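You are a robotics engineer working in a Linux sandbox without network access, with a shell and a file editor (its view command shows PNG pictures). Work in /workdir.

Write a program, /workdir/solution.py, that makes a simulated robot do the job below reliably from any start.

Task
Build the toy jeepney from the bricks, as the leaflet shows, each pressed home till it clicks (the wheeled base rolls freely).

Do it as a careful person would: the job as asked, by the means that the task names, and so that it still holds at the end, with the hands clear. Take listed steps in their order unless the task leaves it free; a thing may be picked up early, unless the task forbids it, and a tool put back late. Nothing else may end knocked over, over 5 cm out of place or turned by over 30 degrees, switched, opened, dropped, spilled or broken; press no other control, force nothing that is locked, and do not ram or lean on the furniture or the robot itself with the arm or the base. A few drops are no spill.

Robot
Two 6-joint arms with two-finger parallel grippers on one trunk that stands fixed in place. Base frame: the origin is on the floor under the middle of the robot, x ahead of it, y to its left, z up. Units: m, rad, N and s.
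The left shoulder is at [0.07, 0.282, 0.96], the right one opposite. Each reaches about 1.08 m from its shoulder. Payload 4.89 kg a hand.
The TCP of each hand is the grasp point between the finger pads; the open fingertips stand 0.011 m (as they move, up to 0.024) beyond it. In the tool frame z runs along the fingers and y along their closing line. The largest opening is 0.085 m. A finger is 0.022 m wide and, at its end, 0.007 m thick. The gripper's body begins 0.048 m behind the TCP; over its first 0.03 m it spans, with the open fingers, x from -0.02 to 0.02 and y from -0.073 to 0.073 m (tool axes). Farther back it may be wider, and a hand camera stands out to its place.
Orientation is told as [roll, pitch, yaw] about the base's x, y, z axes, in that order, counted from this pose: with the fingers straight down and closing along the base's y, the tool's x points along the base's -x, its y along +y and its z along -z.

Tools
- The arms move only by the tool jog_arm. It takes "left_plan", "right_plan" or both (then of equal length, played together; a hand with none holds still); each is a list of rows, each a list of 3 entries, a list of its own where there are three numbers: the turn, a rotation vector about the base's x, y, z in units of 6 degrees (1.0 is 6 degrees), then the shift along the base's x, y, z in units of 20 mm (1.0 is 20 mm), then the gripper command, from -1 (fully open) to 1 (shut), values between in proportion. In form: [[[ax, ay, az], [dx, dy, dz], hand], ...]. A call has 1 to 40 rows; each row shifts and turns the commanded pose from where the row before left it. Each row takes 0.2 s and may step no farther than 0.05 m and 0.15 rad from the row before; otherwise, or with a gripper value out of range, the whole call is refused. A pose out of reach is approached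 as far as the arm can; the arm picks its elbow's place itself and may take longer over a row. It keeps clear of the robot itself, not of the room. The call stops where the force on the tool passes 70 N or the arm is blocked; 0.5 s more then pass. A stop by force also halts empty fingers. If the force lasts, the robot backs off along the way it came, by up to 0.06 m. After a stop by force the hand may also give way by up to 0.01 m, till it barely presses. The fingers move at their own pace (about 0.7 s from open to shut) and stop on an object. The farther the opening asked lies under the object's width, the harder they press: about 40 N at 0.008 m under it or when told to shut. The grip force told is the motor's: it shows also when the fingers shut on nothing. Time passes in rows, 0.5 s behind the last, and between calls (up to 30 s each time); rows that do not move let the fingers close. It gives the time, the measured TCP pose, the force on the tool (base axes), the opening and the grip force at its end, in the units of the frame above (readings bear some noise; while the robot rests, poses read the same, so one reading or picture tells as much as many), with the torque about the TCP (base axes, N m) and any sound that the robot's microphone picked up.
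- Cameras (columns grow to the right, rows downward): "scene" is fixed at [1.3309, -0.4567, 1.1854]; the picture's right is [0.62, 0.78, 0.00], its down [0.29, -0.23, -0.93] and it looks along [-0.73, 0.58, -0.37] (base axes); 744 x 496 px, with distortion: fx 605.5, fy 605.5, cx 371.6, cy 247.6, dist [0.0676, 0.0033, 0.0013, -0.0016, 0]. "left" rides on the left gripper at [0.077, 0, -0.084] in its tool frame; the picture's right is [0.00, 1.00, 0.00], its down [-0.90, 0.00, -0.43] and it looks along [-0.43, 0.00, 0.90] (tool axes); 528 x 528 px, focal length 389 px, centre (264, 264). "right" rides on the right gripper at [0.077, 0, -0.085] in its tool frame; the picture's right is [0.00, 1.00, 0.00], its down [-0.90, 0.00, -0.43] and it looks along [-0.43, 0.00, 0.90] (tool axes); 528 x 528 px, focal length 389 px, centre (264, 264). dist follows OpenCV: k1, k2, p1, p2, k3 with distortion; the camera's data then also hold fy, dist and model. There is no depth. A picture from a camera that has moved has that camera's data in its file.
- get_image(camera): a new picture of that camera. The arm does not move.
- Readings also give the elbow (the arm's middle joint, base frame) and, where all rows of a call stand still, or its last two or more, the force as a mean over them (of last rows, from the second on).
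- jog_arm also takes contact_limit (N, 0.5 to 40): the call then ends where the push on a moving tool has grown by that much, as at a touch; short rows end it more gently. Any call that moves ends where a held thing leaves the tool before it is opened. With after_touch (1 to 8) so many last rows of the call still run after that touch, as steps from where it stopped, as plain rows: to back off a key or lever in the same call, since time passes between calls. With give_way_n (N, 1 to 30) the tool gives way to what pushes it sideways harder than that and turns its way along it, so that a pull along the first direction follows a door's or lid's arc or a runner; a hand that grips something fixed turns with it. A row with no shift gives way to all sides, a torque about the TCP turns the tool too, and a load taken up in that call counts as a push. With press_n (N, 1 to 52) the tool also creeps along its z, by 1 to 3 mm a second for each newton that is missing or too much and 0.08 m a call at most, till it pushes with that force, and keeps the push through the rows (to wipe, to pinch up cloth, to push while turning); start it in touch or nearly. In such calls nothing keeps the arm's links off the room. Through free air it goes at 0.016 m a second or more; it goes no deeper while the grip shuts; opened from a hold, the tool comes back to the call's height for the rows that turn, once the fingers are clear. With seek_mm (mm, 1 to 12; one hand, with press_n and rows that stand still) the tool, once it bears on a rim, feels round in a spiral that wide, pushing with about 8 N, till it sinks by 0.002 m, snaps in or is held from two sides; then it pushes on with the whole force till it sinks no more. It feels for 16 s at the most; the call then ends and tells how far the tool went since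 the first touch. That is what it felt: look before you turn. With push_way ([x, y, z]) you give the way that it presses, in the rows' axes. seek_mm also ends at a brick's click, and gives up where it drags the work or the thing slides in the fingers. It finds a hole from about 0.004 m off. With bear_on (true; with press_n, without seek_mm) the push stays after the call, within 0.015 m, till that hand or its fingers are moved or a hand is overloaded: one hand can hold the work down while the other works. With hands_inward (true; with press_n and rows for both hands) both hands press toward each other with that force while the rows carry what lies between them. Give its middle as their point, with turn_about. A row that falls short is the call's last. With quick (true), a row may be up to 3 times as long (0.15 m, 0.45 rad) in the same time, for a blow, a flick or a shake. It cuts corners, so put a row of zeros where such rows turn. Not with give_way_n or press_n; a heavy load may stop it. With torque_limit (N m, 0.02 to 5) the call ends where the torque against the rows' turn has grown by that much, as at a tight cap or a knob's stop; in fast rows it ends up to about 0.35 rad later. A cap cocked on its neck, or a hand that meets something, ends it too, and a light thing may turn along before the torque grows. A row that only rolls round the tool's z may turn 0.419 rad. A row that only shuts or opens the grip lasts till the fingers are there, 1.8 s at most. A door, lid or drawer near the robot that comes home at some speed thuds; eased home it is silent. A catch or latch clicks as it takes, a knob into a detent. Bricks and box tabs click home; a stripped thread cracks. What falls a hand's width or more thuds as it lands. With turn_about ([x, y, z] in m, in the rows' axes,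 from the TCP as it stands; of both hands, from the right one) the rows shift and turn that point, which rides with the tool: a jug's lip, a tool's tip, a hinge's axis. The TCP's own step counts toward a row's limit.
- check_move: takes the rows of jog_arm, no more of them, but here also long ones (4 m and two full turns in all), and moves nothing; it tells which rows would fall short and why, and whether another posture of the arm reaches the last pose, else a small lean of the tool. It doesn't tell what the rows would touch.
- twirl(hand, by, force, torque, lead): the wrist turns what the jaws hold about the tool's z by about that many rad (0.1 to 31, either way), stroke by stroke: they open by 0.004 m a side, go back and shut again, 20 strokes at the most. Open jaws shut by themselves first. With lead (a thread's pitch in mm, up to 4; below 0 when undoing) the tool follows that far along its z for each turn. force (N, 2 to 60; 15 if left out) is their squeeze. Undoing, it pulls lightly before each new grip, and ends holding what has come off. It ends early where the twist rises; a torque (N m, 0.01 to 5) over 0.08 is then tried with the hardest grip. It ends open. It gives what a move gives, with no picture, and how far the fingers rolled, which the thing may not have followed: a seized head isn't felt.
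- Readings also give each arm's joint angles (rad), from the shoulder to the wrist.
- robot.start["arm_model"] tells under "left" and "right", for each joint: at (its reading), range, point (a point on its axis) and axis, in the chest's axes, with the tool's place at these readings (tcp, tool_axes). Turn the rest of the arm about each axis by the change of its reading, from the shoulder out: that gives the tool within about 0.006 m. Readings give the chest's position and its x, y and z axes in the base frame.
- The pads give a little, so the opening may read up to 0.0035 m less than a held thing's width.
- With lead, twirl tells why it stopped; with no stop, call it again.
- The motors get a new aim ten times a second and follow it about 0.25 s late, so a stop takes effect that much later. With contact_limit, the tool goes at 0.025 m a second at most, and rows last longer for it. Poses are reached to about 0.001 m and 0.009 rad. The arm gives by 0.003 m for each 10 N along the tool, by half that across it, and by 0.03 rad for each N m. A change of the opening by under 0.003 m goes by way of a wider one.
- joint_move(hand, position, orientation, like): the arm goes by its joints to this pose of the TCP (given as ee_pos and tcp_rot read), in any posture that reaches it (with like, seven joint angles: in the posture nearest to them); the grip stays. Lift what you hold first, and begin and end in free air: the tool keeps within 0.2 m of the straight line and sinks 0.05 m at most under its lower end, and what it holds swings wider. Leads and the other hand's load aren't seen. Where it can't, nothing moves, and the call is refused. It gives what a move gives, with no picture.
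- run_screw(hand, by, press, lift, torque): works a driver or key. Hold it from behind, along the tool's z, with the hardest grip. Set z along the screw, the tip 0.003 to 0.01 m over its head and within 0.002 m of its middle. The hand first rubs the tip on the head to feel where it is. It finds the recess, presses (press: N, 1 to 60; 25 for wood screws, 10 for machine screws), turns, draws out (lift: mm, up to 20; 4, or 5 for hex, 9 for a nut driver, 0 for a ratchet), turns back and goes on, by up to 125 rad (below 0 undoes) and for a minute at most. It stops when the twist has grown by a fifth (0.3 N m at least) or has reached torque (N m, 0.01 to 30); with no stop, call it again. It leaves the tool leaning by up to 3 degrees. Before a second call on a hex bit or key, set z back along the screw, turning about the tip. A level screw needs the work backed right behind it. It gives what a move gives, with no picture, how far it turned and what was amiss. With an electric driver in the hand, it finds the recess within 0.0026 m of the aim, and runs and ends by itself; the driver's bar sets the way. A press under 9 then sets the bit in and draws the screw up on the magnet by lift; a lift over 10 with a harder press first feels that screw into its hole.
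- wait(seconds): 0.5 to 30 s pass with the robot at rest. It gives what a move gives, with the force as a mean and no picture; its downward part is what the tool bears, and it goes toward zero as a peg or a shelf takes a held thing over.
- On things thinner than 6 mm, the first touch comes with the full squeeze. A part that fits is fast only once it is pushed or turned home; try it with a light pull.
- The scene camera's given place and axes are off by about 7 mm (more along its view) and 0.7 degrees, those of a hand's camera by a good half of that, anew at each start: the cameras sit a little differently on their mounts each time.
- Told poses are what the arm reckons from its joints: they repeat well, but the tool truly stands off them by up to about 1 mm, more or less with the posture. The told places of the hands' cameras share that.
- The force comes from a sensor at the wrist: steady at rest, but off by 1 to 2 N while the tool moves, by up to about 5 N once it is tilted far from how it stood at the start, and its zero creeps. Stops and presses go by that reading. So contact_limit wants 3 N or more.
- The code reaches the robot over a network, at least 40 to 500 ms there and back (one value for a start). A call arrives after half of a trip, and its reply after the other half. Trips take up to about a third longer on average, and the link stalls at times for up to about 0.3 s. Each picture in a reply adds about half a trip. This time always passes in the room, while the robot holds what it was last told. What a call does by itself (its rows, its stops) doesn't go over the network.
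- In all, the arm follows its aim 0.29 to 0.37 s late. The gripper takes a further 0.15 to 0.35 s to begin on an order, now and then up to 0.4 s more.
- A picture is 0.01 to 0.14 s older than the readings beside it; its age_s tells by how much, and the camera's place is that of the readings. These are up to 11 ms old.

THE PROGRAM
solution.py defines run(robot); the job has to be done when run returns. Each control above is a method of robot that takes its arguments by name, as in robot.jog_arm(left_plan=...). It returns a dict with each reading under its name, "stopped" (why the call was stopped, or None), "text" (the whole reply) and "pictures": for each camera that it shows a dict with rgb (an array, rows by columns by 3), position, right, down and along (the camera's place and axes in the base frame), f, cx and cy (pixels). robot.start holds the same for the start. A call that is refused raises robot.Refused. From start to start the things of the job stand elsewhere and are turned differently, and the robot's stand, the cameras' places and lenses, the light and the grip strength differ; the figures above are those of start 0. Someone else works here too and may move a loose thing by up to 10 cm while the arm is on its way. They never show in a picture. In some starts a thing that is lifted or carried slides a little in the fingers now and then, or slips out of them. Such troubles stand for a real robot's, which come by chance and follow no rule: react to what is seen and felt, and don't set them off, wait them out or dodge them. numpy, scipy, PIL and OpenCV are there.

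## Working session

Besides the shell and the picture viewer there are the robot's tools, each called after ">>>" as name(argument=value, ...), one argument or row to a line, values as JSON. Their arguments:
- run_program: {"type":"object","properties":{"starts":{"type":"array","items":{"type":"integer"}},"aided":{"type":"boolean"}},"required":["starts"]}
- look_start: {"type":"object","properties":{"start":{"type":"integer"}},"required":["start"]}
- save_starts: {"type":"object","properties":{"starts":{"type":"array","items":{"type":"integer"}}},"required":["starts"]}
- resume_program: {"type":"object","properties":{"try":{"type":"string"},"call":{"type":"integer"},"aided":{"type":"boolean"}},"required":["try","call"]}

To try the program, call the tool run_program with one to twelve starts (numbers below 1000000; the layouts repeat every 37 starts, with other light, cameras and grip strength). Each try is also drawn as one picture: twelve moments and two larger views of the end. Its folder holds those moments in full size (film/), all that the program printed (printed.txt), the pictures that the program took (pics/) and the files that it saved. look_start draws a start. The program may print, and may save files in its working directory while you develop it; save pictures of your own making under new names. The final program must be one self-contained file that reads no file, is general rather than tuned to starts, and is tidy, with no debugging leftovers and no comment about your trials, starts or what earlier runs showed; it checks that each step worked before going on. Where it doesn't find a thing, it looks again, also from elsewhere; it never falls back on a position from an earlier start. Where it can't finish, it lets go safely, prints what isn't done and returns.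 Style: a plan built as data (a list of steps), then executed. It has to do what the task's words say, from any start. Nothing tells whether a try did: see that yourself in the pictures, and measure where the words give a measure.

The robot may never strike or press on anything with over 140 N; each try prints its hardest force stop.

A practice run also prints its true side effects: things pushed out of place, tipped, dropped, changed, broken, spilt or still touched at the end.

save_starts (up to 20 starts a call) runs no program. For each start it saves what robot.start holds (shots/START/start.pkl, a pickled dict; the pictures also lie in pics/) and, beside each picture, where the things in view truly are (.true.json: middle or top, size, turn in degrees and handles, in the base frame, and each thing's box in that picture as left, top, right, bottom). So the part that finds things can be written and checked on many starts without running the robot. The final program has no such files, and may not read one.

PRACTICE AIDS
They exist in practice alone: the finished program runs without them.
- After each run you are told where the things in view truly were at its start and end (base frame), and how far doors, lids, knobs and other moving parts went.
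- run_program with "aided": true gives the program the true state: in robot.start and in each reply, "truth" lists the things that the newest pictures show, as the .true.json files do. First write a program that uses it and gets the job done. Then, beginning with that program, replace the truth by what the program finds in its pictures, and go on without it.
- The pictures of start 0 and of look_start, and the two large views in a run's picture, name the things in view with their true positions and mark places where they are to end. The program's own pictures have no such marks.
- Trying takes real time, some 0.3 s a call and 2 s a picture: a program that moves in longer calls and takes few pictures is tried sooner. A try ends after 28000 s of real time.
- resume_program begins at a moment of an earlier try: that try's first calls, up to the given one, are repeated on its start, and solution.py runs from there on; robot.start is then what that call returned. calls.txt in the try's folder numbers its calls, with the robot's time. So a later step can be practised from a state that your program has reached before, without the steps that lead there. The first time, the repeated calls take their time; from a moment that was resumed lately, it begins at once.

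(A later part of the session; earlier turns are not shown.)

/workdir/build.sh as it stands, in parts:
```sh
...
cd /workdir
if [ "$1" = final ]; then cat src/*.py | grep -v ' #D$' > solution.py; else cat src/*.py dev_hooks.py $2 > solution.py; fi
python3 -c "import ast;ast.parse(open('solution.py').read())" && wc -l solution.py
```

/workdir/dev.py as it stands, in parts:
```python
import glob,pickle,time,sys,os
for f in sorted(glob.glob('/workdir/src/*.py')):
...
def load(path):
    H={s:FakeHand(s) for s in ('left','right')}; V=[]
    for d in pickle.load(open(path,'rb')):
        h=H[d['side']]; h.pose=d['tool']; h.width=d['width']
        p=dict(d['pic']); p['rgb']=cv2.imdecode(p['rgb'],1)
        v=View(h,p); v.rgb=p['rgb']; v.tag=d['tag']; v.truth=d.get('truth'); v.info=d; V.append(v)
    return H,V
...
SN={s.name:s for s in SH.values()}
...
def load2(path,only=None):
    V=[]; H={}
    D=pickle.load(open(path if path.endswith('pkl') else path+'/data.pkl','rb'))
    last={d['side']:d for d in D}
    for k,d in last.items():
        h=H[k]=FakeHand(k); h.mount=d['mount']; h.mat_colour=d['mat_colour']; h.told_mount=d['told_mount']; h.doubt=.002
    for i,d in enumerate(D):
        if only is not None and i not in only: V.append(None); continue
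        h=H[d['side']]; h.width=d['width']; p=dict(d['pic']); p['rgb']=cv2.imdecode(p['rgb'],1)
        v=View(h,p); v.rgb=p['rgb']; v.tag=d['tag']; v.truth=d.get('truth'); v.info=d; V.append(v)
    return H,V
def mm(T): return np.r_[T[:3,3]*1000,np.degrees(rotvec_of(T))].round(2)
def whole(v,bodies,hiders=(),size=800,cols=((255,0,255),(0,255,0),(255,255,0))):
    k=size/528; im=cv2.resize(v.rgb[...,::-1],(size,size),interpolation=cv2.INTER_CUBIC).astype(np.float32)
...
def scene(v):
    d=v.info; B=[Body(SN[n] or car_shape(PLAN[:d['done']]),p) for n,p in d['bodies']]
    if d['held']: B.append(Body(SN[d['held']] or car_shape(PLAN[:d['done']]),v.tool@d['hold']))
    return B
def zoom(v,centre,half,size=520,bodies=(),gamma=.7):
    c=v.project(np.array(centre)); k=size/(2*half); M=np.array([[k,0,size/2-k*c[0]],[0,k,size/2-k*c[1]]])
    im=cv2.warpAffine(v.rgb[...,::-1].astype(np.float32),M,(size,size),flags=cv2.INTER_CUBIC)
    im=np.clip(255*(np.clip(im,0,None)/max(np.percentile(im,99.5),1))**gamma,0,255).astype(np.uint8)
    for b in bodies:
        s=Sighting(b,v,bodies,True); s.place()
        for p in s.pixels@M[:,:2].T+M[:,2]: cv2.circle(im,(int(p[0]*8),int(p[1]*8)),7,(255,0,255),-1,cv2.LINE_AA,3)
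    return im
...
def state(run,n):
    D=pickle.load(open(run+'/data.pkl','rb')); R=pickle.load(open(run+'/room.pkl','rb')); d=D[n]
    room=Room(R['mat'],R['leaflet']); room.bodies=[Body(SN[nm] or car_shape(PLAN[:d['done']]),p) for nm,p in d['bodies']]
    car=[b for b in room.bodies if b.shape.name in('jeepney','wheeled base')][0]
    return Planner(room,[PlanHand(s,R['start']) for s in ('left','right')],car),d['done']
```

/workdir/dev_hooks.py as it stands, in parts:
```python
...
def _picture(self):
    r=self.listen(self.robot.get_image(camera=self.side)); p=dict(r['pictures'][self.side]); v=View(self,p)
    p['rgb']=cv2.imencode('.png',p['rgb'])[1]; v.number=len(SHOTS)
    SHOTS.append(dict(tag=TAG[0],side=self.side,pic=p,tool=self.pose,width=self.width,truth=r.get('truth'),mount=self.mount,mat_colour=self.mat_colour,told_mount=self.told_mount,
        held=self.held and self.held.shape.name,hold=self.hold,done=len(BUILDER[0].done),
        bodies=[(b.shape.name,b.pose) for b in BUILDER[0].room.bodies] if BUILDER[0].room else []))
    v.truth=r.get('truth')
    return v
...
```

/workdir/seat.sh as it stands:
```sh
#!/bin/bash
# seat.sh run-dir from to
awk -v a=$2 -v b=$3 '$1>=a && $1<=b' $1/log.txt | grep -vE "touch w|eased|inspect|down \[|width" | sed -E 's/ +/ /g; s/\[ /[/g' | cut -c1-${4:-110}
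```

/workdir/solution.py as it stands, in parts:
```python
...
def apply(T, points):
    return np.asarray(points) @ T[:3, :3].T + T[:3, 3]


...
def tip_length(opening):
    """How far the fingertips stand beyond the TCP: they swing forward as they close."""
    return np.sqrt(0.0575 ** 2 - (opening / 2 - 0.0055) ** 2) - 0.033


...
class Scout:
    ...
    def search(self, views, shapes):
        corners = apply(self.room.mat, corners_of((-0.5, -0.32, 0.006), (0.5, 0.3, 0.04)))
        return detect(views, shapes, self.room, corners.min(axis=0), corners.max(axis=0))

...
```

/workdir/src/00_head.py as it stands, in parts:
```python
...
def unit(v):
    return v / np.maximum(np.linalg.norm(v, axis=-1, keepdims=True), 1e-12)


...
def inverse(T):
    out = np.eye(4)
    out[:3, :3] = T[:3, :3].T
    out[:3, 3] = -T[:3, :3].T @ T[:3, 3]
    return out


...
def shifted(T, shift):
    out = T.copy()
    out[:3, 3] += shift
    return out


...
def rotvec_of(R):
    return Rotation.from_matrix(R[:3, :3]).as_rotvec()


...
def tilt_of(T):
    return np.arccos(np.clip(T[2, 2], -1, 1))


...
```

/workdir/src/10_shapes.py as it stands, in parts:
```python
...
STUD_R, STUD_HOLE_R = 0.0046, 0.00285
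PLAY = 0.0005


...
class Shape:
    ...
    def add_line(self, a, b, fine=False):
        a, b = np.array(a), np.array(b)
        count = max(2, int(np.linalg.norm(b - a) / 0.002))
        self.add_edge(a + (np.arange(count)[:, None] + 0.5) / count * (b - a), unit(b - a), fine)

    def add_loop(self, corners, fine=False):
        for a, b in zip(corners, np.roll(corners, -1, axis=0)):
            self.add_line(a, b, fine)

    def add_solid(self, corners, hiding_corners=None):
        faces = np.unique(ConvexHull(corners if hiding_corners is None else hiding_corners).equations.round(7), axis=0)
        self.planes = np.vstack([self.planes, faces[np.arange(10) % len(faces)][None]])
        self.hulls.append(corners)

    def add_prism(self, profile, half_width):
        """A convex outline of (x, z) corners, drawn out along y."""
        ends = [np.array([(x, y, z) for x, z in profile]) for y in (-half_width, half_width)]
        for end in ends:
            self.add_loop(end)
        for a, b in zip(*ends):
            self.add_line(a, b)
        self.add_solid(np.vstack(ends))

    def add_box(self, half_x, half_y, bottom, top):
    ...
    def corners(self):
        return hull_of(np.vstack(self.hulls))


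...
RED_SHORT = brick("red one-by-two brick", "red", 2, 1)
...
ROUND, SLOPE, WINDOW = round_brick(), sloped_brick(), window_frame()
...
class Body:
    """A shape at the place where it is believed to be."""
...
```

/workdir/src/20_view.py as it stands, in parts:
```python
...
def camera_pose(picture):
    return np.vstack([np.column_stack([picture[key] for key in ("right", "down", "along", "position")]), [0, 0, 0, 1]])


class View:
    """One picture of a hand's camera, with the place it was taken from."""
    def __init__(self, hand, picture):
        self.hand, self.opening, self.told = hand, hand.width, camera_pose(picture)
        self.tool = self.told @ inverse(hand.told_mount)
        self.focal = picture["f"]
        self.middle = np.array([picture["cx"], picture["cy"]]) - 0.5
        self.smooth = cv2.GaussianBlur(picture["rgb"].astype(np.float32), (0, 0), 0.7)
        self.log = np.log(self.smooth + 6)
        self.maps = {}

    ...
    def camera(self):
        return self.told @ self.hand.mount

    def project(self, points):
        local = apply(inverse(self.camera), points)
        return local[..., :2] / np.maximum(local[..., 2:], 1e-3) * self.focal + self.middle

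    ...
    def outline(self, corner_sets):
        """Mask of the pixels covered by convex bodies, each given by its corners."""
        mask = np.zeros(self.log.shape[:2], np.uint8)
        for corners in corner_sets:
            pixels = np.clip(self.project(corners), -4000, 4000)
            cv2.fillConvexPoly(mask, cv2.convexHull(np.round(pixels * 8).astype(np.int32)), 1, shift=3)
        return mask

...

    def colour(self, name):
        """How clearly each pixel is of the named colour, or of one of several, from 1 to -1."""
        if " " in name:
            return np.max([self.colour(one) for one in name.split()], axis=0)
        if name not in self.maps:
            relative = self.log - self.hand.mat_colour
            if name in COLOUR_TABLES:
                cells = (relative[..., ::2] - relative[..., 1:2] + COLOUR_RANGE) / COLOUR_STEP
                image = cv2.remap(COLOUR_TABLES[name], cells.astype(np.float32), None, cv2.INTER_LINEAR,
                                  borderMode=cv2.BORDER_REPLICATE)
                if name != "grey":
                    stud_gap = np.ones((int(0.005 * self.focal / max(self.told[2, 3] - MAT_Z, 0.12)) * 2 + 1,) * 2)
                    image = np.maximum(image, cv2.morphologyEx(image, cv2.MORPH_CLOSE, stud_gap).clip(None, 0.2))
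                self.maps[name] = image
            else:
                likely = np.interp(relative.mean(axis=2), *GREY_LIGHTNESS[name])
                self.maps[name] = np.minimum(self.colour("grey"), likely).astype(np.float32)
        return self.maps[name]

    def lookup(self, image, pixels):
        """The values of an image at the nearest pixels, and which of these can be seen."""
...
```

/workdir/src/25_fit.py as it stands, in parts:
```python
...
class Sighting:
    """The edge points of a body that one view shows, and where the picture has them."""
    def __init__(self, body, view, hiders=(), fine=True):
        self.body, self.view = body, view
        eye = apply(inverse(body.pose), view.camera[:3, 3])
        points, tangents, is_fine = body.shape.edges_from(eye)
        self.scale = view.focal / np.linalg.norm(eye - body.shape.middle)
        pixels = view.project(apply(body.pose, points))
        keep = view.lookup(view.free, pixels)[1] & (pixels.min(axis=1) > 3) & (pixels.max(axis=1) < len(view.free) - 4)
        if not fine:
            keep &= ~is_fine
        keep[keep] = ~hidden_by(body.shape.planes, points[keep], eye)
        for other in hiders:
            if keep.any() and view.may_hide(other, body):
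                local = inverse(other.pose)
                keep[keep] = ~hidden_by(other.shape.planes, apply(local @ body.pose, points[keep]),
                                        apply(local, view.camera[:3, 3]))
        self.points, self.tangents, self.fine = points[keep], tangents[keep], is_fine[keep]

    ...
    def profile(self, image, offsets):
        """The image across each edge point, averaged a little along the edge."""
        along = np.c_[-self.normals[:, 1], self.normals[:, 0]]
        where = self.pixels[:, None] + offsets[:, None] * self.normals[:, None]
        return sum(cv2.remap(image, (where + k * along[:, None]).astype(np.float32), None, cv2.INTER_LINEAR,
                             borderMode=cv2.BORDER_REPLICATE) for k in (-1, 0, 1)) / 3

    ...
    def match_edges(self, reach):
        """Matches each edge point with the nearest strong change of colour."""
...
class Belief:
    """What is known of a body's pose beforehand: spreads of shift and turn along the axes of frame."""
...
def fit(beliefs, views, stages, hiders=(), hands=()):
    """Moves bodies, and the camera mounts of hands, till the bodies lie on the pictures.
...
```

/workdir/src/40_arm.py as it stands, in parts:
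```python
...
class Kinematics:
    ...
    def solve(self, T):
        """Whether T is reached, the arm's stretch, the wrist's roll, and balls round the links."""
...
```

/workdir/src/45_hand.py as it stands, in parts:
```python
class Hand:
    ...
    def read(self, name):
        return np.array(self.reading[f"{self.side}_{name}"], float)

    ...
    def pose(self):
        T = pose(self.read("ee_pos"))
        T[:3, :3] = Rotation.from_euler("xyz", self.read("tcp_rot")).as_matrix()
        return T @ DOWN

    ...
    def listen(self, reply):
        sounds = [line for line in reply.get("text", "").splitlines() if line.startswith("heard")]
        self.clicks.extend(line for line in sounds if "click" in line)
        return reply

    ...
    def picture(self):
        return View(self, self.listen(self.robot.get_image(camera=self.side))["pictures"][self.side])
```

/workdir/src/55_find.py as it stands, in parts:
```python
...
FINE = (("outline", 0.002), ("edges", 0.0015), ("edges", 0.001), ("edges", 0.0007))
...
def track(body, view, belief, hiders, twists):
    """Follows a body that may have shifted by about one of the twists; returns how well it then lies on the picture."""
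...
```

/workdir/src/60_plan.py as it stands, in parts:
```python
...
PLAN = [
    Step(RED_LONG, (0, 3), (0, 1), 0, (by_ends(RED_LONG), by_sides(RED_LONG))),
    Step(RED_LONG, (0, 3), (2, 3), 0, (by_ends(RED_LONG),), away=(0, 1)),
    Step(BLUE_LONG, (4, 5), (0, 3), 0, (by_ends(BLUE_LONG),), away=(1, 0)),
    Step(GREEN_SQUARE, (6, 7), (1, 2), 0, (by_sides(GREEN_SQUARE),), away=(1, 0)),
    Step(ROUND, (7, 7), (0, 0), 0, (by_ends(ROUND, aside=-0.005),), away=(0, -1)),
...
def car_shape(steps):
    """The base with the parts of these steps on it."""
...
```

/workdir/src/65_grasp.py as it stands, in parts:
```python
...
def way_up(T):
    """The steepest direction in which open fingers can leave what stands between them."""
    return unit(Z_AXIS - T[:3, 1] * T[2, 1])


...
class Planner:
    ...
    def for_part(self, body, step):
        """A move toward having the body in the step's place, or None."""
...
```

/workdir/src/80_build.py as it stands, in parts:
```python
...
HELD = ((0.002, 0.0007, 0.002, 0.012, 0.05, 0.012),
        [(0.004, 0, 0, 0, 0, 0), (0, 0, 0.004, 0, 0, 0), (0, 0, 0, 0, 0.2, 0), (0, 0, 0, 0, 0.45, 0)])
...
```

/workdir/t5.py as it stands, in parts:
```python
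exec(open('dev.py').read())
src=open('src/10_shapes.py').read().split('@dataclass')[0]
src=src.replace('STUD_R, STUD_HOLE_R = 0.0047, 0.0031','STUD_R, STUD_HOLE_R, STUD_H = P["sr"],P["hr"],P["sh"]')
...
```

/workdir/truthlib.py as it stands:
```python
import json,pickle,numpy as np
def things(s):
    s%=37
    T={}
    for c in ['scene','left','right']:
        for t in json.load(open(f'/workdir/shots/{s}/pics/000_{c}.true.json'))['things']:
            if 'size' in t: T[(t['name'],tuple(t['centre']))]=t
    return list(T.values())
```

```bash
cd /workdir; cat > t29.py <<'E'
from dev import *
np.set_printoptions(precision=1)
run=sys.argv[1]
for n in map(int,sys.argv[2:]):
  H,V=load2(run,only=[n,n+1]); v=V[n]; d=V[n+1].info
  car=[Body(car_shape(PLAN[:d['done']]),p) for nm,p in d['bodies'] if nm in('jeepney','wheeled base')][0]; step=PLAN[v.info['done']]
  P=v.tool@(d['hold'] if d['held'] else v.info['hold'])
  for doubt in (.002,.0005):
    v.hand.doubt=doubt; v.maps={}
    for dz in (-3,-1.5,0,1.5,3,4.5):
      b=Body(step.shape,P); ray=unit(v.camera[:3,3]-b.middle); b.pose=shifted(P,ray*dz/1000)
      s=track(b,v,Belief(b.pose,HELD[0],v.tool),[car],[])
      print(n,doubt,dz,'%.2f'%s,mm(inverse(car.pose@step.slot)@b.pose))
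E
python3 t29.py runs/017_start5 227; python3 - <<'E'
import sys; sys.argv=['x']
exec(open('/workdir/dev.py').read())
H,V=load2('/workdir/runs/017_start5',only=[227,228]); v=V[227]; b=Body(RED_SHORT,v.tool@V[228].info['hold'])
cv2.imwrite('/tmp/z.png',zoom(v,b.middle,70,900,[b],0.5))
E
```

```text
227 0.002 -3 0.54 [-0.7 -0.8  0.7  0.7 -0.2  0.1]
227 0.002 -1.5 0.55 [-0.7 -0.   1.6  0.7 -0.1  0.1]
227 0.002 0 0.57 [-0.7  0.4  2.3  0.3 -0.1  0.1]
227 0.002 1.5 0.57 [-0.7  0.9  3.  -0.1 -0.1  0.1]
227 0.002 3 0.55 [-0.7  1.9  4.  -0.1 -0.1  0.1]
227 0.002 4.5 0.51 [-0.7  3.2  5.3  0.5 -0.1  0.1]
227 0.0005 -3 0.54 [-0.7 -0.6  0.9  0.8 -0.1  0.1]
227 0.0005 -1.5 0.55 [-0.7  0.   1.6  0.6 -0.1  0.1]
227 0.0005 0 0.57 [-0.7  0.5  2.4  0.3 -0.1  0.1]
227 0.0005 1.5 0.57 [-0.7  1.   3.  -0.1 -0.1  0.1]
227 0.0005 3 0.55 [-0.6  1.7  3.8 -0.1 -0.2  0.1]
227 0.0005 4.5 0.51 [-0.7  3.   5.1  0.4 -0.1  0.2]
```

View /tmp/z.png

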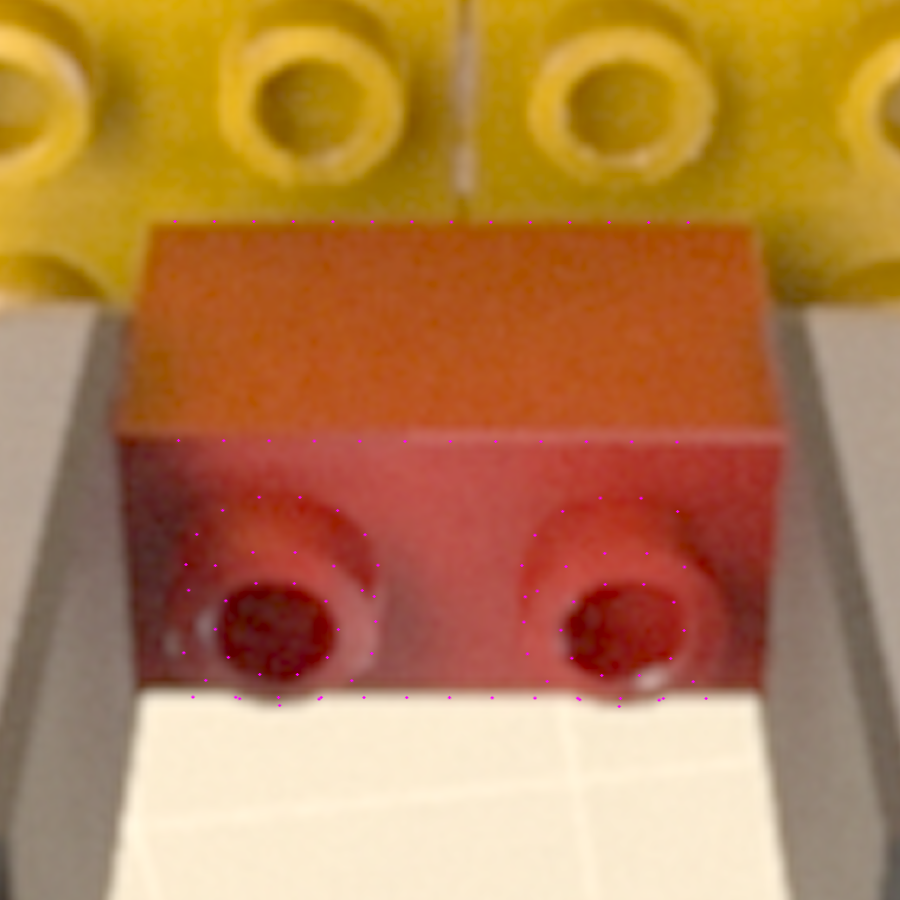

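```bash
cd /workdir; python3 - <<'E'
import re
def sub(f,a,b,n=1):
    s=open(f).read(); assert a in s,(f,a); open(f,'w').write(s.replace(a,b,n))
sub('src/20_view.py','''        self.hand, self.opening, self.told = hand, hand.width, camera_pose(picture)
        self.tool = self.told @ inverse(hand.told_mount)
''','''        self.hand, self.opening, self.tool = hand, hand.width, hand.pose
        self.told = self.tool @ hand.told_mount
''')
sub('src/20_view.py','''    def colour(self, name):''','''    def between_fingers(self, points):
        """Which points lie between the fingers, and so in front of their pads in the picture."""
        local = apply(inverse(self.tool), points)
        return (np.abs(local[:, 1]) < self.opening / 2 + 0.0015) & (local[:, 2] < tip_length(self.opening) + 0.018)

    def colour(self, name):''')
sub('src/25_fit.py','''        pixels = view.project(apply(body.pose, points))
        keep = view.lookup(view.free, pixels)[1] & (pixels.min(axis=1) > 3) & (pixels.max(axis=1) < len(view.free) - 4)
''','''        world = apply(body.pose, points)
        pixels = view.project(world)
        keep = view.lookup(view.free, pixels)[1] | view.between_fingers(world)
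        keep &= (pixels.min(axis=1) > 3) & (pixels.max(axis=1) < len(view.free) - 4)
''')
sub('src/25_fit.py','apply(local @ body.pose, points[keep]),','apply(local, world[keep]),')
sub('src/45_hand.py','''        return View(self, self.listen(self.robot.get_image(camera=self.side))["pictures"][self.side])''',
'''        self.reading = self.listen(self.robot.get_image(camera=self.side))
        return View(self, self.reading["pictures"][self.side])''')
sub('dev_hooks.py','''r=self.listen(self.robot.get_image(camera=self.side)); p=''','''r=self.reading=self.listen(self.robot.get_image(camera=self.side)); p=''')
sub('dev.py','''h=H[d['side']]; h.width=d['width']; p=dict(d['pic']); p['rgb']=cv2.imdecode(p['rgb'],1)
        v=View(h,p); v.rgb=p['rgb']; v.tag=d['tag']; v.truth=d.get('truth'); v.info=d; V.append(v)
    return H,V
def mm''','''h=H[d['side']]; h.width=d['width']; p=dict(d['pic']); p['rgb']=cv2.imdecode(p['rgb'],1)
        h.pose=camera_pose(p)@inverse(d['told_mount']) if re.search('runs/01[0-7]',path) else d['tool']
        v=View(h,p); v.rgb=p['rgb']; v.tag=d['tag']; v.truth=d.get('truth'); v.info=d; V.append(v)
    return H,V
def mm''')
sub('dev.py','import glob,','import re,glob,')
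E
sed -i 's/for doubt in (.002,.0005)/for doubt in (.002,)/' t29.py; python3 t29.py runs/017_start5 227 118 141; python3 t29.py runs/017_start19 74 76 45; grep -n "get_image" runs/0{01,02,03,04,05}*/solution.py | head -5; ls runs/017_start0; python3 -c "
import pickle;print(pickle.load(open('/workdir/runs/017_start0/room.pkl','rb'))['start'].keys())"
```

```text
227 0.002 -3 0.59 [-0.7 -0.4  1.   0.8 -0.1  0.1]
227 0.002 -1.5 0.60 [-0.7 -0.1  1.5  0.7 -0.1  0.1]
227 0.002 0 0.61 [-0.7  0.3  2.1  0.4 -0.1  0.1]
227 0.002 1.5 0.60 [-0.7  0.8  2.7  0.1 -0.1  0.1]
227 0.002 3 0.58 [-0.6  1.4  3.5 -0.1 -0.2  0.1]
227 0.002 4.5 0.53 [-0.7  2.6  4.7  0.5 -0.1  0.1]
118 0.002 -3 0.83 [ 1.  -1.3  2.8  0.4 -0.1  0. ]
118 0.002 -1.5 0.84 [ 1.  -0.7  3.6  0.1 -0.1  0. ]
118 0.002 0 0.84 [ 1.  -0.2  4.4 -0.4 -0.1  0. ]
118 0.002 1.5 0.83 [ 1.   0.4  5.3 -0.9 -0.2  0. ]
118 0.002 3 0.82 [ 0.9  1.1  6.2 -1.3 -0.1  0. ]
118 0.002 4.5 0.79 [ 0.9  2.1  7.3 -1.2 -0.1  0. ]
141 0.002 -3 0.77 [ 0.9 -1.   3.6  0.2  0.  -0.1]
141 0.002 -1.5 0.78 [ 0.9 -0.9  3.7  0.1  0.  -0.1]
141 0.002 0 0.78 [ 0.9 -0.8  3.9  0.   0.  -0.1]
141 0.002 1.5 0.77 [ 0.9 -0.7  4.1 -0.1  0.  -0.1]
141 0.002 3 0.77 [ 0.9 -0.6  4.3 -0.2  0.  -0.1]
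141 0.002 4.5 0.72 [ 0.8 -0.2  5.  -0.7  0.1 -0.1]
74 0.002 -3 0.67 [ 1.8  0.9  3.  -0.5  0.3 -0.8]
74 0.002 -1.5 0.68 [ 1.9  0.   4.1 -0.2  0.3 -0.8]
74 0.002 0 0.69 [ 1.9 -0.7  5.1  0.2  0.3 -0.8]
74 0.002 1.5 0.69 [ 1.9 -1.3  6.   0.6  0.2 -0.8]
74 0.002 3 0.68 [ 2.  -1.9  6.8  1.   0.2 -0.8]
74 0.002 4.5 0.67 [ 2.  -2.8  7.9  1.   0.2 -0.8]
76 0.002 -3 0.69 [ 1.9  0.8  3.5 -0.3 -0.  -0.7]
76 0.002 -1.5 0.71 [ 2.   0.1  4.5 -0.1 -0.  -0.7]
76 0.002 0 0.71 [ 2.  -0.6  5.4  0.3 -0.  -0.7]
76 0.002 1.5 0.72 [ 2.1 -1.1  6.2  0.6 -0.1 -0.7]
76 0.002 3 0.71 [ 2.1 -1.7  7.   1.  -0.  -0.7]
76 0.002 4.5 0.70 [ 2.1 -2.5  8.1  1.2 -0.  -0.7]
45 0.002 -3 0.69 [1.2 0.4 3.5 0.4 0.1 0. ]
45 0.002 -1.5 0.70 [1.2 0.3 3.6 0.4 0.  0. ]
45 0.002 0 0.70 [1.2 0.2 3.7 0.5 0.  0. ]
45 0.002 1.5 0.70 [1.3 0.1 3.8 0.5 0.  0. ]
45 0.002 3 0.69 [1.3 0.1 3.9 0.5 0.  0. ]
45 0.002 4.5 0.69 [ 1.3 -0.2  4.2  0.5  0.   0. ]
runs/003_start0/solution.py:33:    r=L.goto((bot+top)/2-al*0.36-R@cam,R,g=-1); r=robot.get_image(camera='left'); print(r['text'])
runs/003_start0/solution.py:40:            r=robot.get_image(camera='left')
runs/004_start0/solution.py:29:    r=robot.get_image(camera='scene')
runs/004_start0/solution.py:40:        L.goto(np.array([0.624,0.081,0.83])+R@[-0.015,0,0],R); robot.get_image(camera='left')
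runs/004_start0/solution.py:41:    L.goto([0.731,0.01,0.83],D(2)); robot.get_image(camera='left')
calls.txt
data.pkl
film
film.png
log.txt
pics
printed.txt
room.pkl
solution.py
dict_keys(['stopped', 'text', 't', 'left_ee_pos', 'left_tcp_rot', 'left_ft_force', 'left_wrist_torque', 'left_gripper_width', 'left_finger_force', 'left_joint angles', 'left_elbow', 'right_ee_pos', 'right_tcp_rot', 'right_ft_force', 'right_wrist_torque', 'right_gripper_width', 'right_finger_force', 'right_joint angles', 'right_elbow', 'chest position', 'chest axes', 'truth', 'arm_model'])grep: runs/001*/solution.py: No such file or directory
grep: runs/002*/solution.py: No such file or directory
```

```bash
cd /workdir; cat > t30.py <<'E'
from dev import *
np.set_printoptions(precision=2)
# signed offsets (mm, outward) of the box edges that lie on the outline, and of stud edges
res=collections.defaultdict(list)
for run in sys.argv[1:]:
  D=pickle.load(open(run+'/data.pkl','rb'))
  N=[i for i,d in enumerate(D[:-1]) if D[i+1]['held'] and not d['held'] and SN.get(D[i+1]['held'])]
  H,V=load2(run,only=N)
  for i in N:
    v=V[i]; B=scene(v); b=min((b for b in B if b.shape is SN[D[i+1]['held']]),key=lambda b:np.linalg.norm(b.middle-v.tool[:3,3]))
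    if tilt_of(b.pose)>.01: continue
    z0=b.pose[2,3]; others=[o for o in B if o is not b]
    for _ in range(2): fit({b:Belief(b.pose,(.002,.002,.00001,.0001,.0001,.05))},[v],FINE[1:],others)
    s=Sighting(b,v,others); s.match_edges(max(.0006*s.scale,1))
    mask=v.outline([apply(b.pose,c) for c in b.shape.hulls]); before,after=s.profile(mask.astype(np.float32),np.array([-2.,2.])).T
    out=(np.abs(before-after)>.6)&~s.fine&(s.weights>.5); o=s.offsets*np.sign(before-after)/s.scale*1000
    top=s.points[:,2]>b.shape.size[2]-1e-4; bot=s.points[:,2]<1e-4
    for _ in range(5): fit({b:Belief(b.pose,(.004,.004,.004,.0001,.0001,.05))},[v],FINE[2:],others)
    res[b.shape.name].append([np.mean(o[out&top]),np.mean(o[out&bot]),(b.pose[2,3]-z0)*1000])
for k,r in res.items(): r=np.array(r); print('%-28s n %2d top %.2f bottom %.2f  dz mean %.2f sd %.2f'%(k,len(r),*np.nanmean(r,axis=0),r[:,2].std()))
E
python3 t30.py runs/017_start{0,5,6,19,11} runs/014_start{2,4} 2>/dev/null
```

```text
red two-by-four brick        n 14 top -0.10 bottom -0.11  dz mean -0.26 sd 0.42
blue two-by-four brick       n  8 top -0.08 bottom -0.11  dz mean -0.26 sd 0.40
green two-by-two brick       n  7 top -0.10 bottom -0.10  dz mean -0.57 sd 0.29
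yellow round brick           n 19 top -0.02 bottom -0.03  dz mean -0.09 sd 1.05
green sloped brick           n  6 top -0.09 bottom -0.07  dz mean -0.63 sd 0.63
white window frame           n 19 top -0.04 bottom -0.07  dz mean -0.01 sd 0.52
yellow two-by-six plate      n 11 top -0.04 bottom -0.29  dz mean -0.04 sd 0.31
orange two-by-two brick      n  5 top -0.05 bottom -0.13  dz mean -0.44 sd 0.29
red one-by-two brick         n  5 top -0.13 bottom -0.07  dz mean -0.94 sd 0.54
wheeled base                 n  1 top 0.07 bottom nan  dz mean 0.37 sd 0.00
```

```bash
cd /workdir; cat > ed.py <<'E'
def sub(f,a,b,n=1):
    s=open(f).read(); assert a in s,(f,a); open(f,'w').write(s.replace(a,b,n))
E
python3 - <<'E'
from ed import sub
sub('src/10_shapes.py','PLAY = 0.0005\n','PLAY, BEVEL = 0.0005, 0.0001\n')
sub('src/10_shapes.py','''        ends = [np.array([(x, y, z) for x, z in profile]) for y in (-half_width, half_width)]
        for end in ends:
            self.add_loop(end)
        for a, b in zip(*ends):
            self.add_line(a, b)
        self.add_solid(np.vstack(ends))
''','''        corners = np.array([(x, y, z) for y in (-half_width, half_width) for x, z in profile])
        ends = np.split(corners - BEVEL * np.sign(corners - corners.mean(axis=0)), 2)
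        for end in ends:
            self.add_loop(end)
        for a, b in zip(*ends):
            self.add_line(a, b)
        self.add_solid(corners)
''')
E
python3 t30.py runs/017_start{0,5,6,19,11} runs/014_start{2,4} 2>/dev/null;  python3 t29.py runs/017_start5 227
```

```text
red two-by-four brick        n 14 top nan bottom nan  dz mean 0.17 sd 0.39
blue two-by-four brick       n  8 top nan bottom nan  dz mean 0.20 sd 0.37
green two-by-two brick       n  7 top nan bottom nan  dz mean 0.22 sd 0.30
yellow round brick           n 19 top -0.02 bottom -0.03  dz mean -0.09 sd 1.05
green sloped brick           n  6 top nan bottom nan  dz mean 0.26 sd 0.59
white window frame           n 19 top nan bottom nan  dz mean 0.44 sd 0.53
yellow two-by-six plate      n 11 top nan bottom nan  dz mean 0.19 sd 0.31
orange two-by-two brick      n  5 top nan bottom nan  dz mean 0.32 sd 0.27
red one-by-two brick         n  5 top nan bottom nan  dz mean 0.11 sd 0.42
wheeled base                 n  1 top nan bottom nan  dz mean 0.47 sd 0.00
227 0.002 -3 0.56 [-0.7 -0.6  1.2  0.  -0.2  0.1]
227 0.002 -1.5 0.59 [-0.7  0.2  1.9  0.6 -0.1  0.1]
227 0.002 0 0.60 [-0.6  0.7  2.5  0.4 -0.1  0.1]
227 0.002 1.5 0.60 [-0.7  1.1  3.1  0.1 -0.1  0.1]
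227 0.002 3 0.59 [-0.7  1.6  3.8 -0.2 -0.1  0.1]
227 0.002 4.5 0.57 [-0.6  2.2  4.7 -0.3 -0.2  0.1]
```

```bash
cd /workdir; cat > t31.py <<'E'
from dev import *
np.set_printoptions(precision=1)
for run in sys.argv[1:]:
  D=pickle.load(open(run+'/data.pkl','rb'))
  for i,d in enumerate(D[:-1]):
    n=D[i+1]
    if d['held'] and n['held']==d['held'] and SN.get(d['held']):
      s=SN[d['held']]; a,b=Body(s,d['hold']),Body(s,n['hold']); sh=(b.middle-a.middle)*1000; r=np.degrees(rotvec_of(b.pose@inverse(a.pose)))
      if np.linalg.norm(sh)>1.6 or np.linalg.norm(r)>2.5: print(run[5:],i,'first' if not D[i-1]['held'] else 'later',d['held'][:22],'tilt %.0f'%np.degrees(np.pi-tilt_of(d['tool'])),sh,r)
E
python3 t31.py runs/017_start{0,5,6,19,11} runs/014_start{0,2,4} 2>/dev/null
```

```text
017_start0 72 later green two-by-two brick tilt 0 [ 0.1 -0.   2.9] [-0.1 -0.7  0. ]
017_start5 63 later blue two-by-four brick tilt 0 [0.2 0.  4. ] [-0.2 -0.5  0.2]
017_start5 220 first red one-by-two brick tilt 0 [-0.4  0.3  3.8] [0.  0.4 0.1]
017_start6 24 later red two-by-four brick tilt 0 [ 0.6 -0.   2.2] [ 0.   0.2 -0.1]
017_start6 106 later green sloped brick tilt 1 [ 0.2 -0.1  3.3] [-0.  -0.5  0.1]
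017_start6 153 later white window frame tilt 0 [0.1 0.1 4.8] [ 0.1  0.2 -0.1]
017_start19 174 later green sloped brick tilt 1 [-0.1  0.1  3. ] [ 0.1 -0.2 -0.1]
014_start2 23 first red two-by-four brick tilt 0 [0.2 0.4 1.8] [-0.1  0.   0.1]
```

```bash
cd /workdir; for r in 014_start2 014_start4 017_start5 017_start6 017_start0 017_start19 017_start11; do cat runs/$r/log.txt | grep -E "STEP|press [0-9]|offset" | grep -v "high -[0-9][0-9]" | sed -E 's/ +/ /g; s/\[ /[/g' | awk -v r=$r '/STEP/{printf "\nS%02d %s ",$3,substr(r,5);next} /press/{printf " %s:%s",$3,($(NF-2)>0&&$(NF-1)=="sunk"?"C":$NF); next} {printf " (%s)",$NF}'; done | sort | grep -E "S0[3-9]|S1[23]" | sed -E 's/(\([-0-9.]+\) )+(\([-0-9.]+\))/\2/g' | cut -c1-150 | grep -v "start[24] "
```

```text
S03 start0  (3.3) 9:0.4 18:C (0.3)
S03 start11  (3.5) 9:0.9 13:C (0.9)
S03 start19  (4.1) 9:0.1 18:C (0.6)
S03 start5  (3.1) 9:0.5 17:C (0.3)
S03 start6  (3.4) 9:0.6 14:C (0.1)
S04 start0  (2.2) 12:C (-0.3)
S04 start11  (1.9) 12:11.3 (0.7) 12:8.4 (-0.1)
S04 start19  (2.6) 12:C (1.1)
S04 start5  (2.2) 12:C (0.9)
S04 start6  (3.2) 12:C (0.8)
S05 start0  (2.3) 12:C (0.7)
S05 start19  (2.9) 12:C (0.3)
S05 start5  (2.3) 12:C (0.8)
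S05 start6  (1.0) 12:C (0.4)
S06 start0  (3.8) 9:0.0 18:0.1 24:0.1 (3.3) 9:0.2 18:0.4 30:0.5 (3.4) 9:0.2 18:0.4 30:0.5 (3.5) 9:0.3 18:0.5 30:0.9 (3.3) 9:0.4 18:3.3 23:C (0.3)
S06 start19  (3.9) 9:0.4 18:C (1.0)
S06 start5  (3.0) 9:0.9 17:C (-1.0)
S06 start6  (4.0) 9:1.2 14:C (0.9)
S07 start0  (3.3) 9:0.3 18:C (0.3)
S07 start19  (3.1) 9:0.5 18:C (0.1)
S07 start5  (4.2) 9:-0.1 17:0.1 (4.1) 9:0.1 17:0.2 (0.0)
S07 start6  (3.5) 9:0.7 14:C (0.1)
S08 start0  (4.1) 9:-0.2 18:C (-0.2)
S08 start19  (3.4) 9:0.4 18:C (0.0)
S08 start5  (3.2) 9:0.4 17:C (0.0)
S08 start6  (3.7) 9:1.4 14:C (-0.2)
S09 start0  (3.2) 9:0.4 18:C (-0.0)
S09 start19 
S09 start5  (3.0) 9:0.6 17:C (-0.0)
S09 start6  (2.8) 9:1.0 14:C (-0.2)
S12 start0  (3.3) 9:0.4 18:3.2 24:C (-0.0)
S12 start5  (4.5) 9:1.6 17:C (0.3)
S12 start6  (3.4) 9:0.4 14:C (0.4)
S13 start0  (2.8) 9:C (0.0)
S13 start5  (2.3) 9:-0.1 17:-0.1 (2.4) 9:0.4 18:0.7 (2.4) 9:0.4 18:0.7 (3.2) 9:0.4 18:0.7 (2.7) 9:2.6 17:C (-0.0)
S13 start6  (2.5) 9:C (-0.4)
```

```bash
cd /workdir; ./seat.sh runs/017_start11 660 900 130 | grep -v "lined up" | cut -c1-135| head -70; grep -n "heard" runs/017_start11/log.txt | tail -4
```

```text
 663 track 100 brick 0.69 [0.3 -0. 0.5 0. 0.3 -0. ] err [1. 0.4 0.7] tilt 0
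 663 track 100 jeepney 0.73 [-0.3 0.2 0.2 0. -0. -0.1] 
 670 track 101 brick 0.70 [-0. -0. 0. 0. 0.1 -0. ] 
 670 track 101 jeepney 0.73 [0.1 0.2 -0.1 0.1 -0. -0.1] 
 670 offset [0.3 -0. 3.5 -0.2 -0.2 0. ] side 0.3 high 3.5
 672 press 9 [-0.1 -1.2 7.8] 0 sunk 0.9
 674 > heard: click w 31.6
 674 press 13 [-0.1 -1.4 10.5] 1 sunk 3.1
 680 track 102 jeepney 0.70 [1.2 -0.5 -0. -0.1 0. 0.1] 
 680 track 102 brick 0.68 [0.5 -0.9 0.3 0.2 -0. -0.2] err [1.3 -0.3 0.9] tilt 0
 680 offset [0.4 0.1 0.9 0.1 -0.3 -0.2] side 0.5 high 0.9
 680 STEP 4 yellow round brick
 697 offset [188.9 -132.9 -34.5 0.3 0.4 17. ] side 188.9 high -34.5
 697 move yellow round brick left direct tool tilt 0
 701 track 105 brick 0.77 [-0.3 0.1 0. 0. 0. 0. ] 
 709 track 106 brick 0.77 [-0.3 0.1 0. -0.1 -0. 0. ] 
 713 track 107 brick 0.84 [-0.1 -0.3 0.2 -0.2 0. 0. ] 
 713 track 107 jeepney 0.81 [-0.9 0.6 -0. 0.1 0.3 -0.2] 
 717 track 108 brick 0.85 [-0. -0.1 0.1 0. 0. 0. ] 
 717 track 108 jeepney 0.81 [-0.1 0.4 0. -0. 0. 0.1] 
 723 track 109 brick 0.85 [-0. -0.1 0.1 0.1 0. 0. ] 
 723 track 109 jeepney 0.82 [0.2 0. -0. -0. 0. 0.3] 
 723 offset [0.7 -0.1 4.8 0.4 -0.7 -0.5] side 0.7 high 4.8
 724 track 110 brick 0.84 [0. -0.1 0.1 -0. 0. 0. ] 
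 724 track 110 jeepney 0.81 [-0.3 0.2 0. -0. 0. -0.1] 
 728 track 111 brick 0.85 [-0. -0.1 0.1 0.4 0. 0. ] 
 728 track 111 jeepney 0.79 [0. 0.2 0.1 -0. -0. 0.2] 
 728 offset [0.9 -0.3 5. 0.2 0.1 0.2] side 0.9 high 5.0
 730 track 112 brick 0.83 [-0. -0.1 0.2 0.2 0. 0. ] 
 730 track 112 jeepney 0.79 [-0.2 0. 0. 0. -0. -0. ] 
 733 track 113 brick 0.85 [-0. -0.1 0.1 -0. 0. -0. ] 
 733 track 113 jeepney 0.81 [-0.1 -0.1 -0.1 0. -0. 0.5] 
 733 offset [1.6 -0.4 5.3 -0. -0.4 -0.7] side 1.6 high 5.3
 735 track 114 brick 0.84 [0. -0. 0.1 -0. 0. -0. ] 
 735 track 114 jeepney 0.81 [0.2 0.1 -0. 0. 0. -0. ] 
 743 track 115 jeepney 0.83 [0.8 0.5 -0.2 -0. 0. 0.4] 
 743 track 115 brick 0.89 [0.7 -0.1 0.3 -0.1 -0.1 -0. ] 
 743 offset [-0. -1. 1.9 -0.1 0.1 -0.6] side 1.0 high 1.9
 751 press 12 [-0.1 1.1 2.6] 0 sunk 11.3
 754 track 116 jeepney 0.46 [0.5 -0.2 0.1 -0. -0.1 -0.2] err [16.3 0.5 -0. ] tilt 0
 754 track 116 brick 0.20 [0.1 -0. -0. 0. -0.1 -0. ] err [15.7 0.9 -0.5] tilt 0
 754 TROUBLE the yellow round brick did not go home
 779 offset [-0.8 0. 19.7 138. -114.7 1.1] side 0.8 high 19.7
 779 TROUBLE no hand can take the yellow round brick to its place
 805 offset [255.2 -84. -31.6 0. -0.1 12.3] side 255.2 high -31.6
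 805 TROUBLE no hand can take the yellow round brick to its place
 816 offset [-0.7 -0.1 0.3 -0.7 0.4 16.8] side 0.7 high 0.3
 819 track 125 jeepney 0.81 [-0.6 0.2 0.1 -0.1 -0.1 0. ] 
 819 track 125 brick 0.87 [0. -0.1 0.6 0.5 -0.1 0. ] 
 819 offset [0. -0.6 0.7 -0.1 0.5 16.8] side 0.6 high 0.7
 827 press 12 [0.2 0.7 4. ] 0 sunk 8.4
 830 track 126 jeepney 0.41 [-4.2 -0.9 0.1 -0. 0. 1.3] err [32.1 2. 0.1] tilt 0
 830 TROUBLE the yellow round brick did not go home
 838 seek yellow round brick [0.6 0.1 0.8]
 854 found [('yellow round brick', 1.5, 'err [-1.1 0.2 -0.9] tilt 0')]
 862 offset [-35.7 -0.7 -0.1 -0.1 0. 15.9] side 35.7 high -0.1
 862 TROUBLE no hand can take the yellow round brick to its place
 885 offset [-36. -0.4 -0.1 0.6 0.7 16. ] side 36.0 high -0.1
 885 TROUBLE no hand can take the yellow round brick to its place
110:  344     > heard: click w 0.0
218:  612     > heard: click w 0.0
242:  674     > heard: click w 31.6
282:  740     > heard: click | stopped in row 9 (left hand): touch w 15.6
```

```bash
cd /workdir; awk '$1>=754' runs/017_start11/log.txt | grep inspect | cut -c1-130; for r in runs/014_start{2,4} runs/017_start{0,5,6,19}; do echo $r $(grep -c "heard: click" $r/log.txt) $(grep -c "click.*click" $r/log.txt); done; cat runs/017_start*/log.txt | grep -E "track [0-9]+ (jeepney|base)" | awk '{print substr($5,1,3)}' | sort | uniq -c; cat runs/017_start*/log.txt | grep -E "track [0-9]+ (jeepney|base) 0.[0-5]" | cut -c1-130; cat runs/017_start*/log.txt | grep -E "inspect [0-9]+ (jeepney|wheeled)" | cut -c1-100
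```

```text
  766 inspect 118 jeepney [1.2, 1.59] err [ 0.8 -0.2 -0.1] tilt 0
  779 inspect 120 yellow round brick [0.22, 1.83] err [-0.1 -0.3 -3.9] tilt 0
  805 inspect 122 yellow round brick [1.7, 1.69] err [-0.4 -0.  -0.5] tilt 0
  816 inspect 124 yellow round brick [1.86, 1.82] err [-0.  -0.2 -0.4] tilt 0
  838 inspect 128 yellow two-by-six plate [0.06, 0.32] err [23.3 -8.9  3.5] tilt 0
  862 inspect 133 yellow round brick [1.76, 1.77] err [-0.6  0.2 -0.5] tilt 0
  885 inspect 135 yellow round brick [1.65, 1.65] err [-0.8  0.4 -0.5] tilt 0
runs/014_start2 14 0
runs/014_start4 14 0
runs/017_start0 14 0
runs/017_start5 14 0
runs/017_start6 14 0
runs/017_start19 9 0
      2 0.2
      5 0.4
     92 0.6
    305 0.7
     90 0.8
 1001    track 163 jeepney 0.29 [-0.  -2.1  0.   0.1  0.1 -0.3] err [ -0.5   1.8 -33.5] tilt 1
  754    track 116 jeepney 0.46 [ 0.5 -0.2  0.1 -0.  -0.1 -0.2] err [16.3  0.5 -0. ] tilt 0
  830    track 126 jeepney 0.41 [-4.2 -0.9  0.1 -0.   0.   1.3] err [32.1  2.   0.1] tilt 0
  731    track 125 jeepney 0.44 [-0.1  0.7 -0.  -0.  -0.1  0.8] err [ 0.1 -0.1 -2. ] tilt 2
  848    track 144 jeepney 0.47 [-0.5  1.   0.3 -0.1 -0.1  1.2] err [-0.3  0.1 -1.7] tilt 2
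  859    track 146 jeepney 0.45 [-0.2  0.7  0.  -0.  -0.1  1. ] err [-0.   0.3 -1.8] tilt 2
  995    track 184 jeepney 0.25 [ 0.1  0.4  0.1  0.  -0.  -0.5] err [ -1.7  -1.1 -37.6] tilt 1
  629 inspect 110 jeepney [1.69, 1.69] err [ 0.2  0.2 -0.1] tilt 0
 1018 inspect 165 jeepney [0.82, 0.69] err [ 2.4 13.9 -0.2] tilt 0
 1057 inspect 170 jeepney [1.56, 0.71] err [0.4 0.5 0.1] tilt 0
 1090 inspect 177 jeepney [1.69, 0.86] err [0.3 0.4 0.5] tilt 0
 1170 inspect 182 jeepney [1.69, 0.77] err [-0.   0.7  0.2] tilt 0
  488 inspect 74 jeepney [1.8, 1.8] err [-0.7 -0.2  0.3] tilt 0
  523 inspect 79 jeepney [1.79, 1.79] err [-0.7 -0.   0.4] tilt 0
  766 inspect 118 jeepney [1.2, 1.59] err [ 0.8 -0.2 -0.1] tilt 0
  519 inspect 89 jeepney [1.7, 1.7] err [ 0.   0.8 -0.5] tilt 0
  653 inspect 111 jeepney [1.68, 1.68] err [-0.1  0.4 -0.7] tilt 0
  756 inspect 128 jeepney [1.66, 1.66] err [-0.2  0.6 -0.8] tilt 0
  896 inspect 150 jeepney [1.7, 1.7] err [ 0.3  0.1 -0.8] tilt 0
 1136 inspect 191 jeepney [1.68, 1.68] err [-0.3  0.5 -0.5] tilt 0
 1266 inspect 213 jeepney [1.66, 1.66] err [-0.2  0.5 -0.7] tilt 0
 1389 inspect 235 jeepney [1.68, 1.68] err [ 0.   0.3 -0.7] tilt 0
 1709 inspect 275 jeepney [1.61, 0.86] err [-0.4  0.7 -0.7] tilt 0
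 1752 inspect 279 jeepney [1.65, 0.85] err [-0.3  1.1 -0.3] tilt 0
 1797 inspect 283 jeepney [1.64, 0.91] err [-0.3  0.9 -0.4] tilt 0
 1836 inspect 287 jeepney [1.64, 0.86] err [-0.5  0.9 -0.5] tilt 0
 1874 inspect 291 jeepney [1.63, 0.85] err [-0.4  0.8 -0.6] tilt 0
 1913 inspect 295 jeepney [1.63, 0.86] err [-0.4  0.9 -0.5] tilt 0
 1953 inspect 299 jeepney [1.63, 0.88] err [-0.5  0.8 -0.5] tilt 0
 1991 inspect 303 jeepney [1.62, 0.87] err [-0.3  0.8 -0.6] tilt 0
 2031 inspect 307 jeepney [1.62, 1.01] err [-0.3  0.8 -0.6] tilt 0
 2070 inspect 311 jeepney [1.63, 0.86] err [-0.4  0.7 -0.5] tilt 0
 2109 inspect 315 jeepney [1.62, 0.87] err [-0.3  0.8 -0.7] tilt 0
 2150 inspect 319 jeepney [1.63, 0.9] err [-0.3  0.9 -0.5] tilt 0
 2190 inspect 323 jeepney [1.62, 0.88] err [-0.3  0.9 -0.6] tilt 0
  123 inspect 23 wheeled base [1.81, 1.81] err [-0.2  0.1 -0.8] tilt 0
  153 inspect 28 wheeled base [1.8, 1.8] err [-0.1  0.2 -0.9] tilt 0
  386 inspect 74 jeepney [1.79, 1.79] err [ 0.2  0.  -0.7] tilt 0
  560 inspect 106 jeepney [1.8, 1.8] err [-0.5 -0.3 -0.5] tilt 0
 1011 inspect 186 jeepney [0.73, 0.77] err [-22.1 -24.7  -0.2] tilt 0
 1049 inspect 191 jeepney [1.52, 0.91] err [-0.5 -0.2 -0.6] tilt 0
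 1096 inspect 203 jeepney [1.78, 0.92] err [-0.7 -0.5 -0.5] tilt 0
 1134 inspect 208 jeepney [1.75, 0.74] err [-0.6  0.2 -0.5] tilt 0
 1344 inspect 231 jeepney [1.74, 0.76] err [ 0.1 -0.1 -0.5] tilt 0
 1514 inspect 257 jeepney [1.74, 0.8] err [-0.6 -0.4 -0.4] tilt 0
```

```bash
cd /workdir; awk '$1>=1669 && $1<=1712' runs/017_start19/log.txt | cut -c1-220; cat > t32.py <<'E'
from dev import *
P,k=state('runs/017_start19',274); w=[b for b in P.room.bodies if b.shape is WINDOW][0]; m=P.for_part(w,PLAN[k]); T=m.start@m.tool
print(mm(w.pose)); print(T.round(3), m.hand.arm.origin); r=m.hand.arm.solve(shifted(T,.045*way_up(T))); print(r[:3]); print(r[3][4::5])
E
python3 t32.py; cat runs/017_start28/log.txt | cut -c1-400| tail -8; cat runs/017_start28/printed.txt
```

```text
 1669    track 271 jeepney 0.68 [ 0.4  0.1  0.  -0.   0.   0.1] err [ 0.3  0.7 -0. ] tilt 0
 1669    track 271 frame 0.56 [ 0.8  0.8  0.5  0.4  0.1 -0.1] err [ 0.2  0.5 -0.4] tilt 0
 1669   offset [ 0.1  0.1  0.   0.1 -0.2  0.1] side 0.1 high 0.0
 1669 STEP 9 white window frame
 1689 inspect 273 white window frame [1.53, 1.53] err [-0.3  0.6  0. ] tilt 90
 1689   offset [318.6   8.5 -50.8  68.8  69.5  69.7] side 350.1 high -50.8
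 1689 move white window frame right [ 474.4   93.4  729.    -0.     0.  -103.3] tool tilt 44
 1698     > right hand out of reach, approached as far as the arm can: row 19 (row 19: the arm would meet the robot's body; short by 0.015 m a w 79.5
 1698 TROUBLE the arm did not arrive (None)
 1709 inspect 275 jeepney [1.61, 0.86] err [-0.4  0.7 -0.7] tilt 0
[306.65  31.61 728.04  62.47 -78.96 -78.97]
[[-0.7    0.23   0.676  0.283]
 [ 0.166  0.973 -0.16   0.037]
 [-0.695  0.    -0.719  0.742]
 [ 0.     0.     0.     1.   ]] [ 0.06 -0.42  0.96]
(np.True_, np.float64(0.38238479375549295), np.float64(1.351503353016175))
[[ 0.206 -0.067  0.946  0.055]
 [ 0.082 -0.016  0.946  0.065]
 [ 0.12   0.076  0.961  0.062]
 [ 0.201  0.057  0.875  0.046]]
   69     > right hand out of reach, approached as far as the arm can: row 8 (row 8: the arm would meet the other arm; short by 0.002 m and 0. w 85.3
Stopped: the arm did not arrive (None). Not done: red two-by-four brick, red two-by-four brick, blue two-by-four brick, green two-by-two brick, yellow round brick, yellow round brick, green sloped brick, white window frame, white window frame, white window frame, yellow two-by-six plate, yellow two-by-six plate, orange two-by-two brick, red one-by-two brick
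done 0 cpu 6
```

```bash
cd /workdir; python3 - <<'E'
import cv2,glob,numpy as np
ims=[cv2.imread(glob.glob(f'shots/{s}/pics/*scene.png')[0]) for s in (0,28,19,5)]
cv2.imwrite('/tmp/z.png',np.vstack([np.hstack(ims[:2]),np.hstack(ims[2:])]))
E
```

```text
(no output)
```

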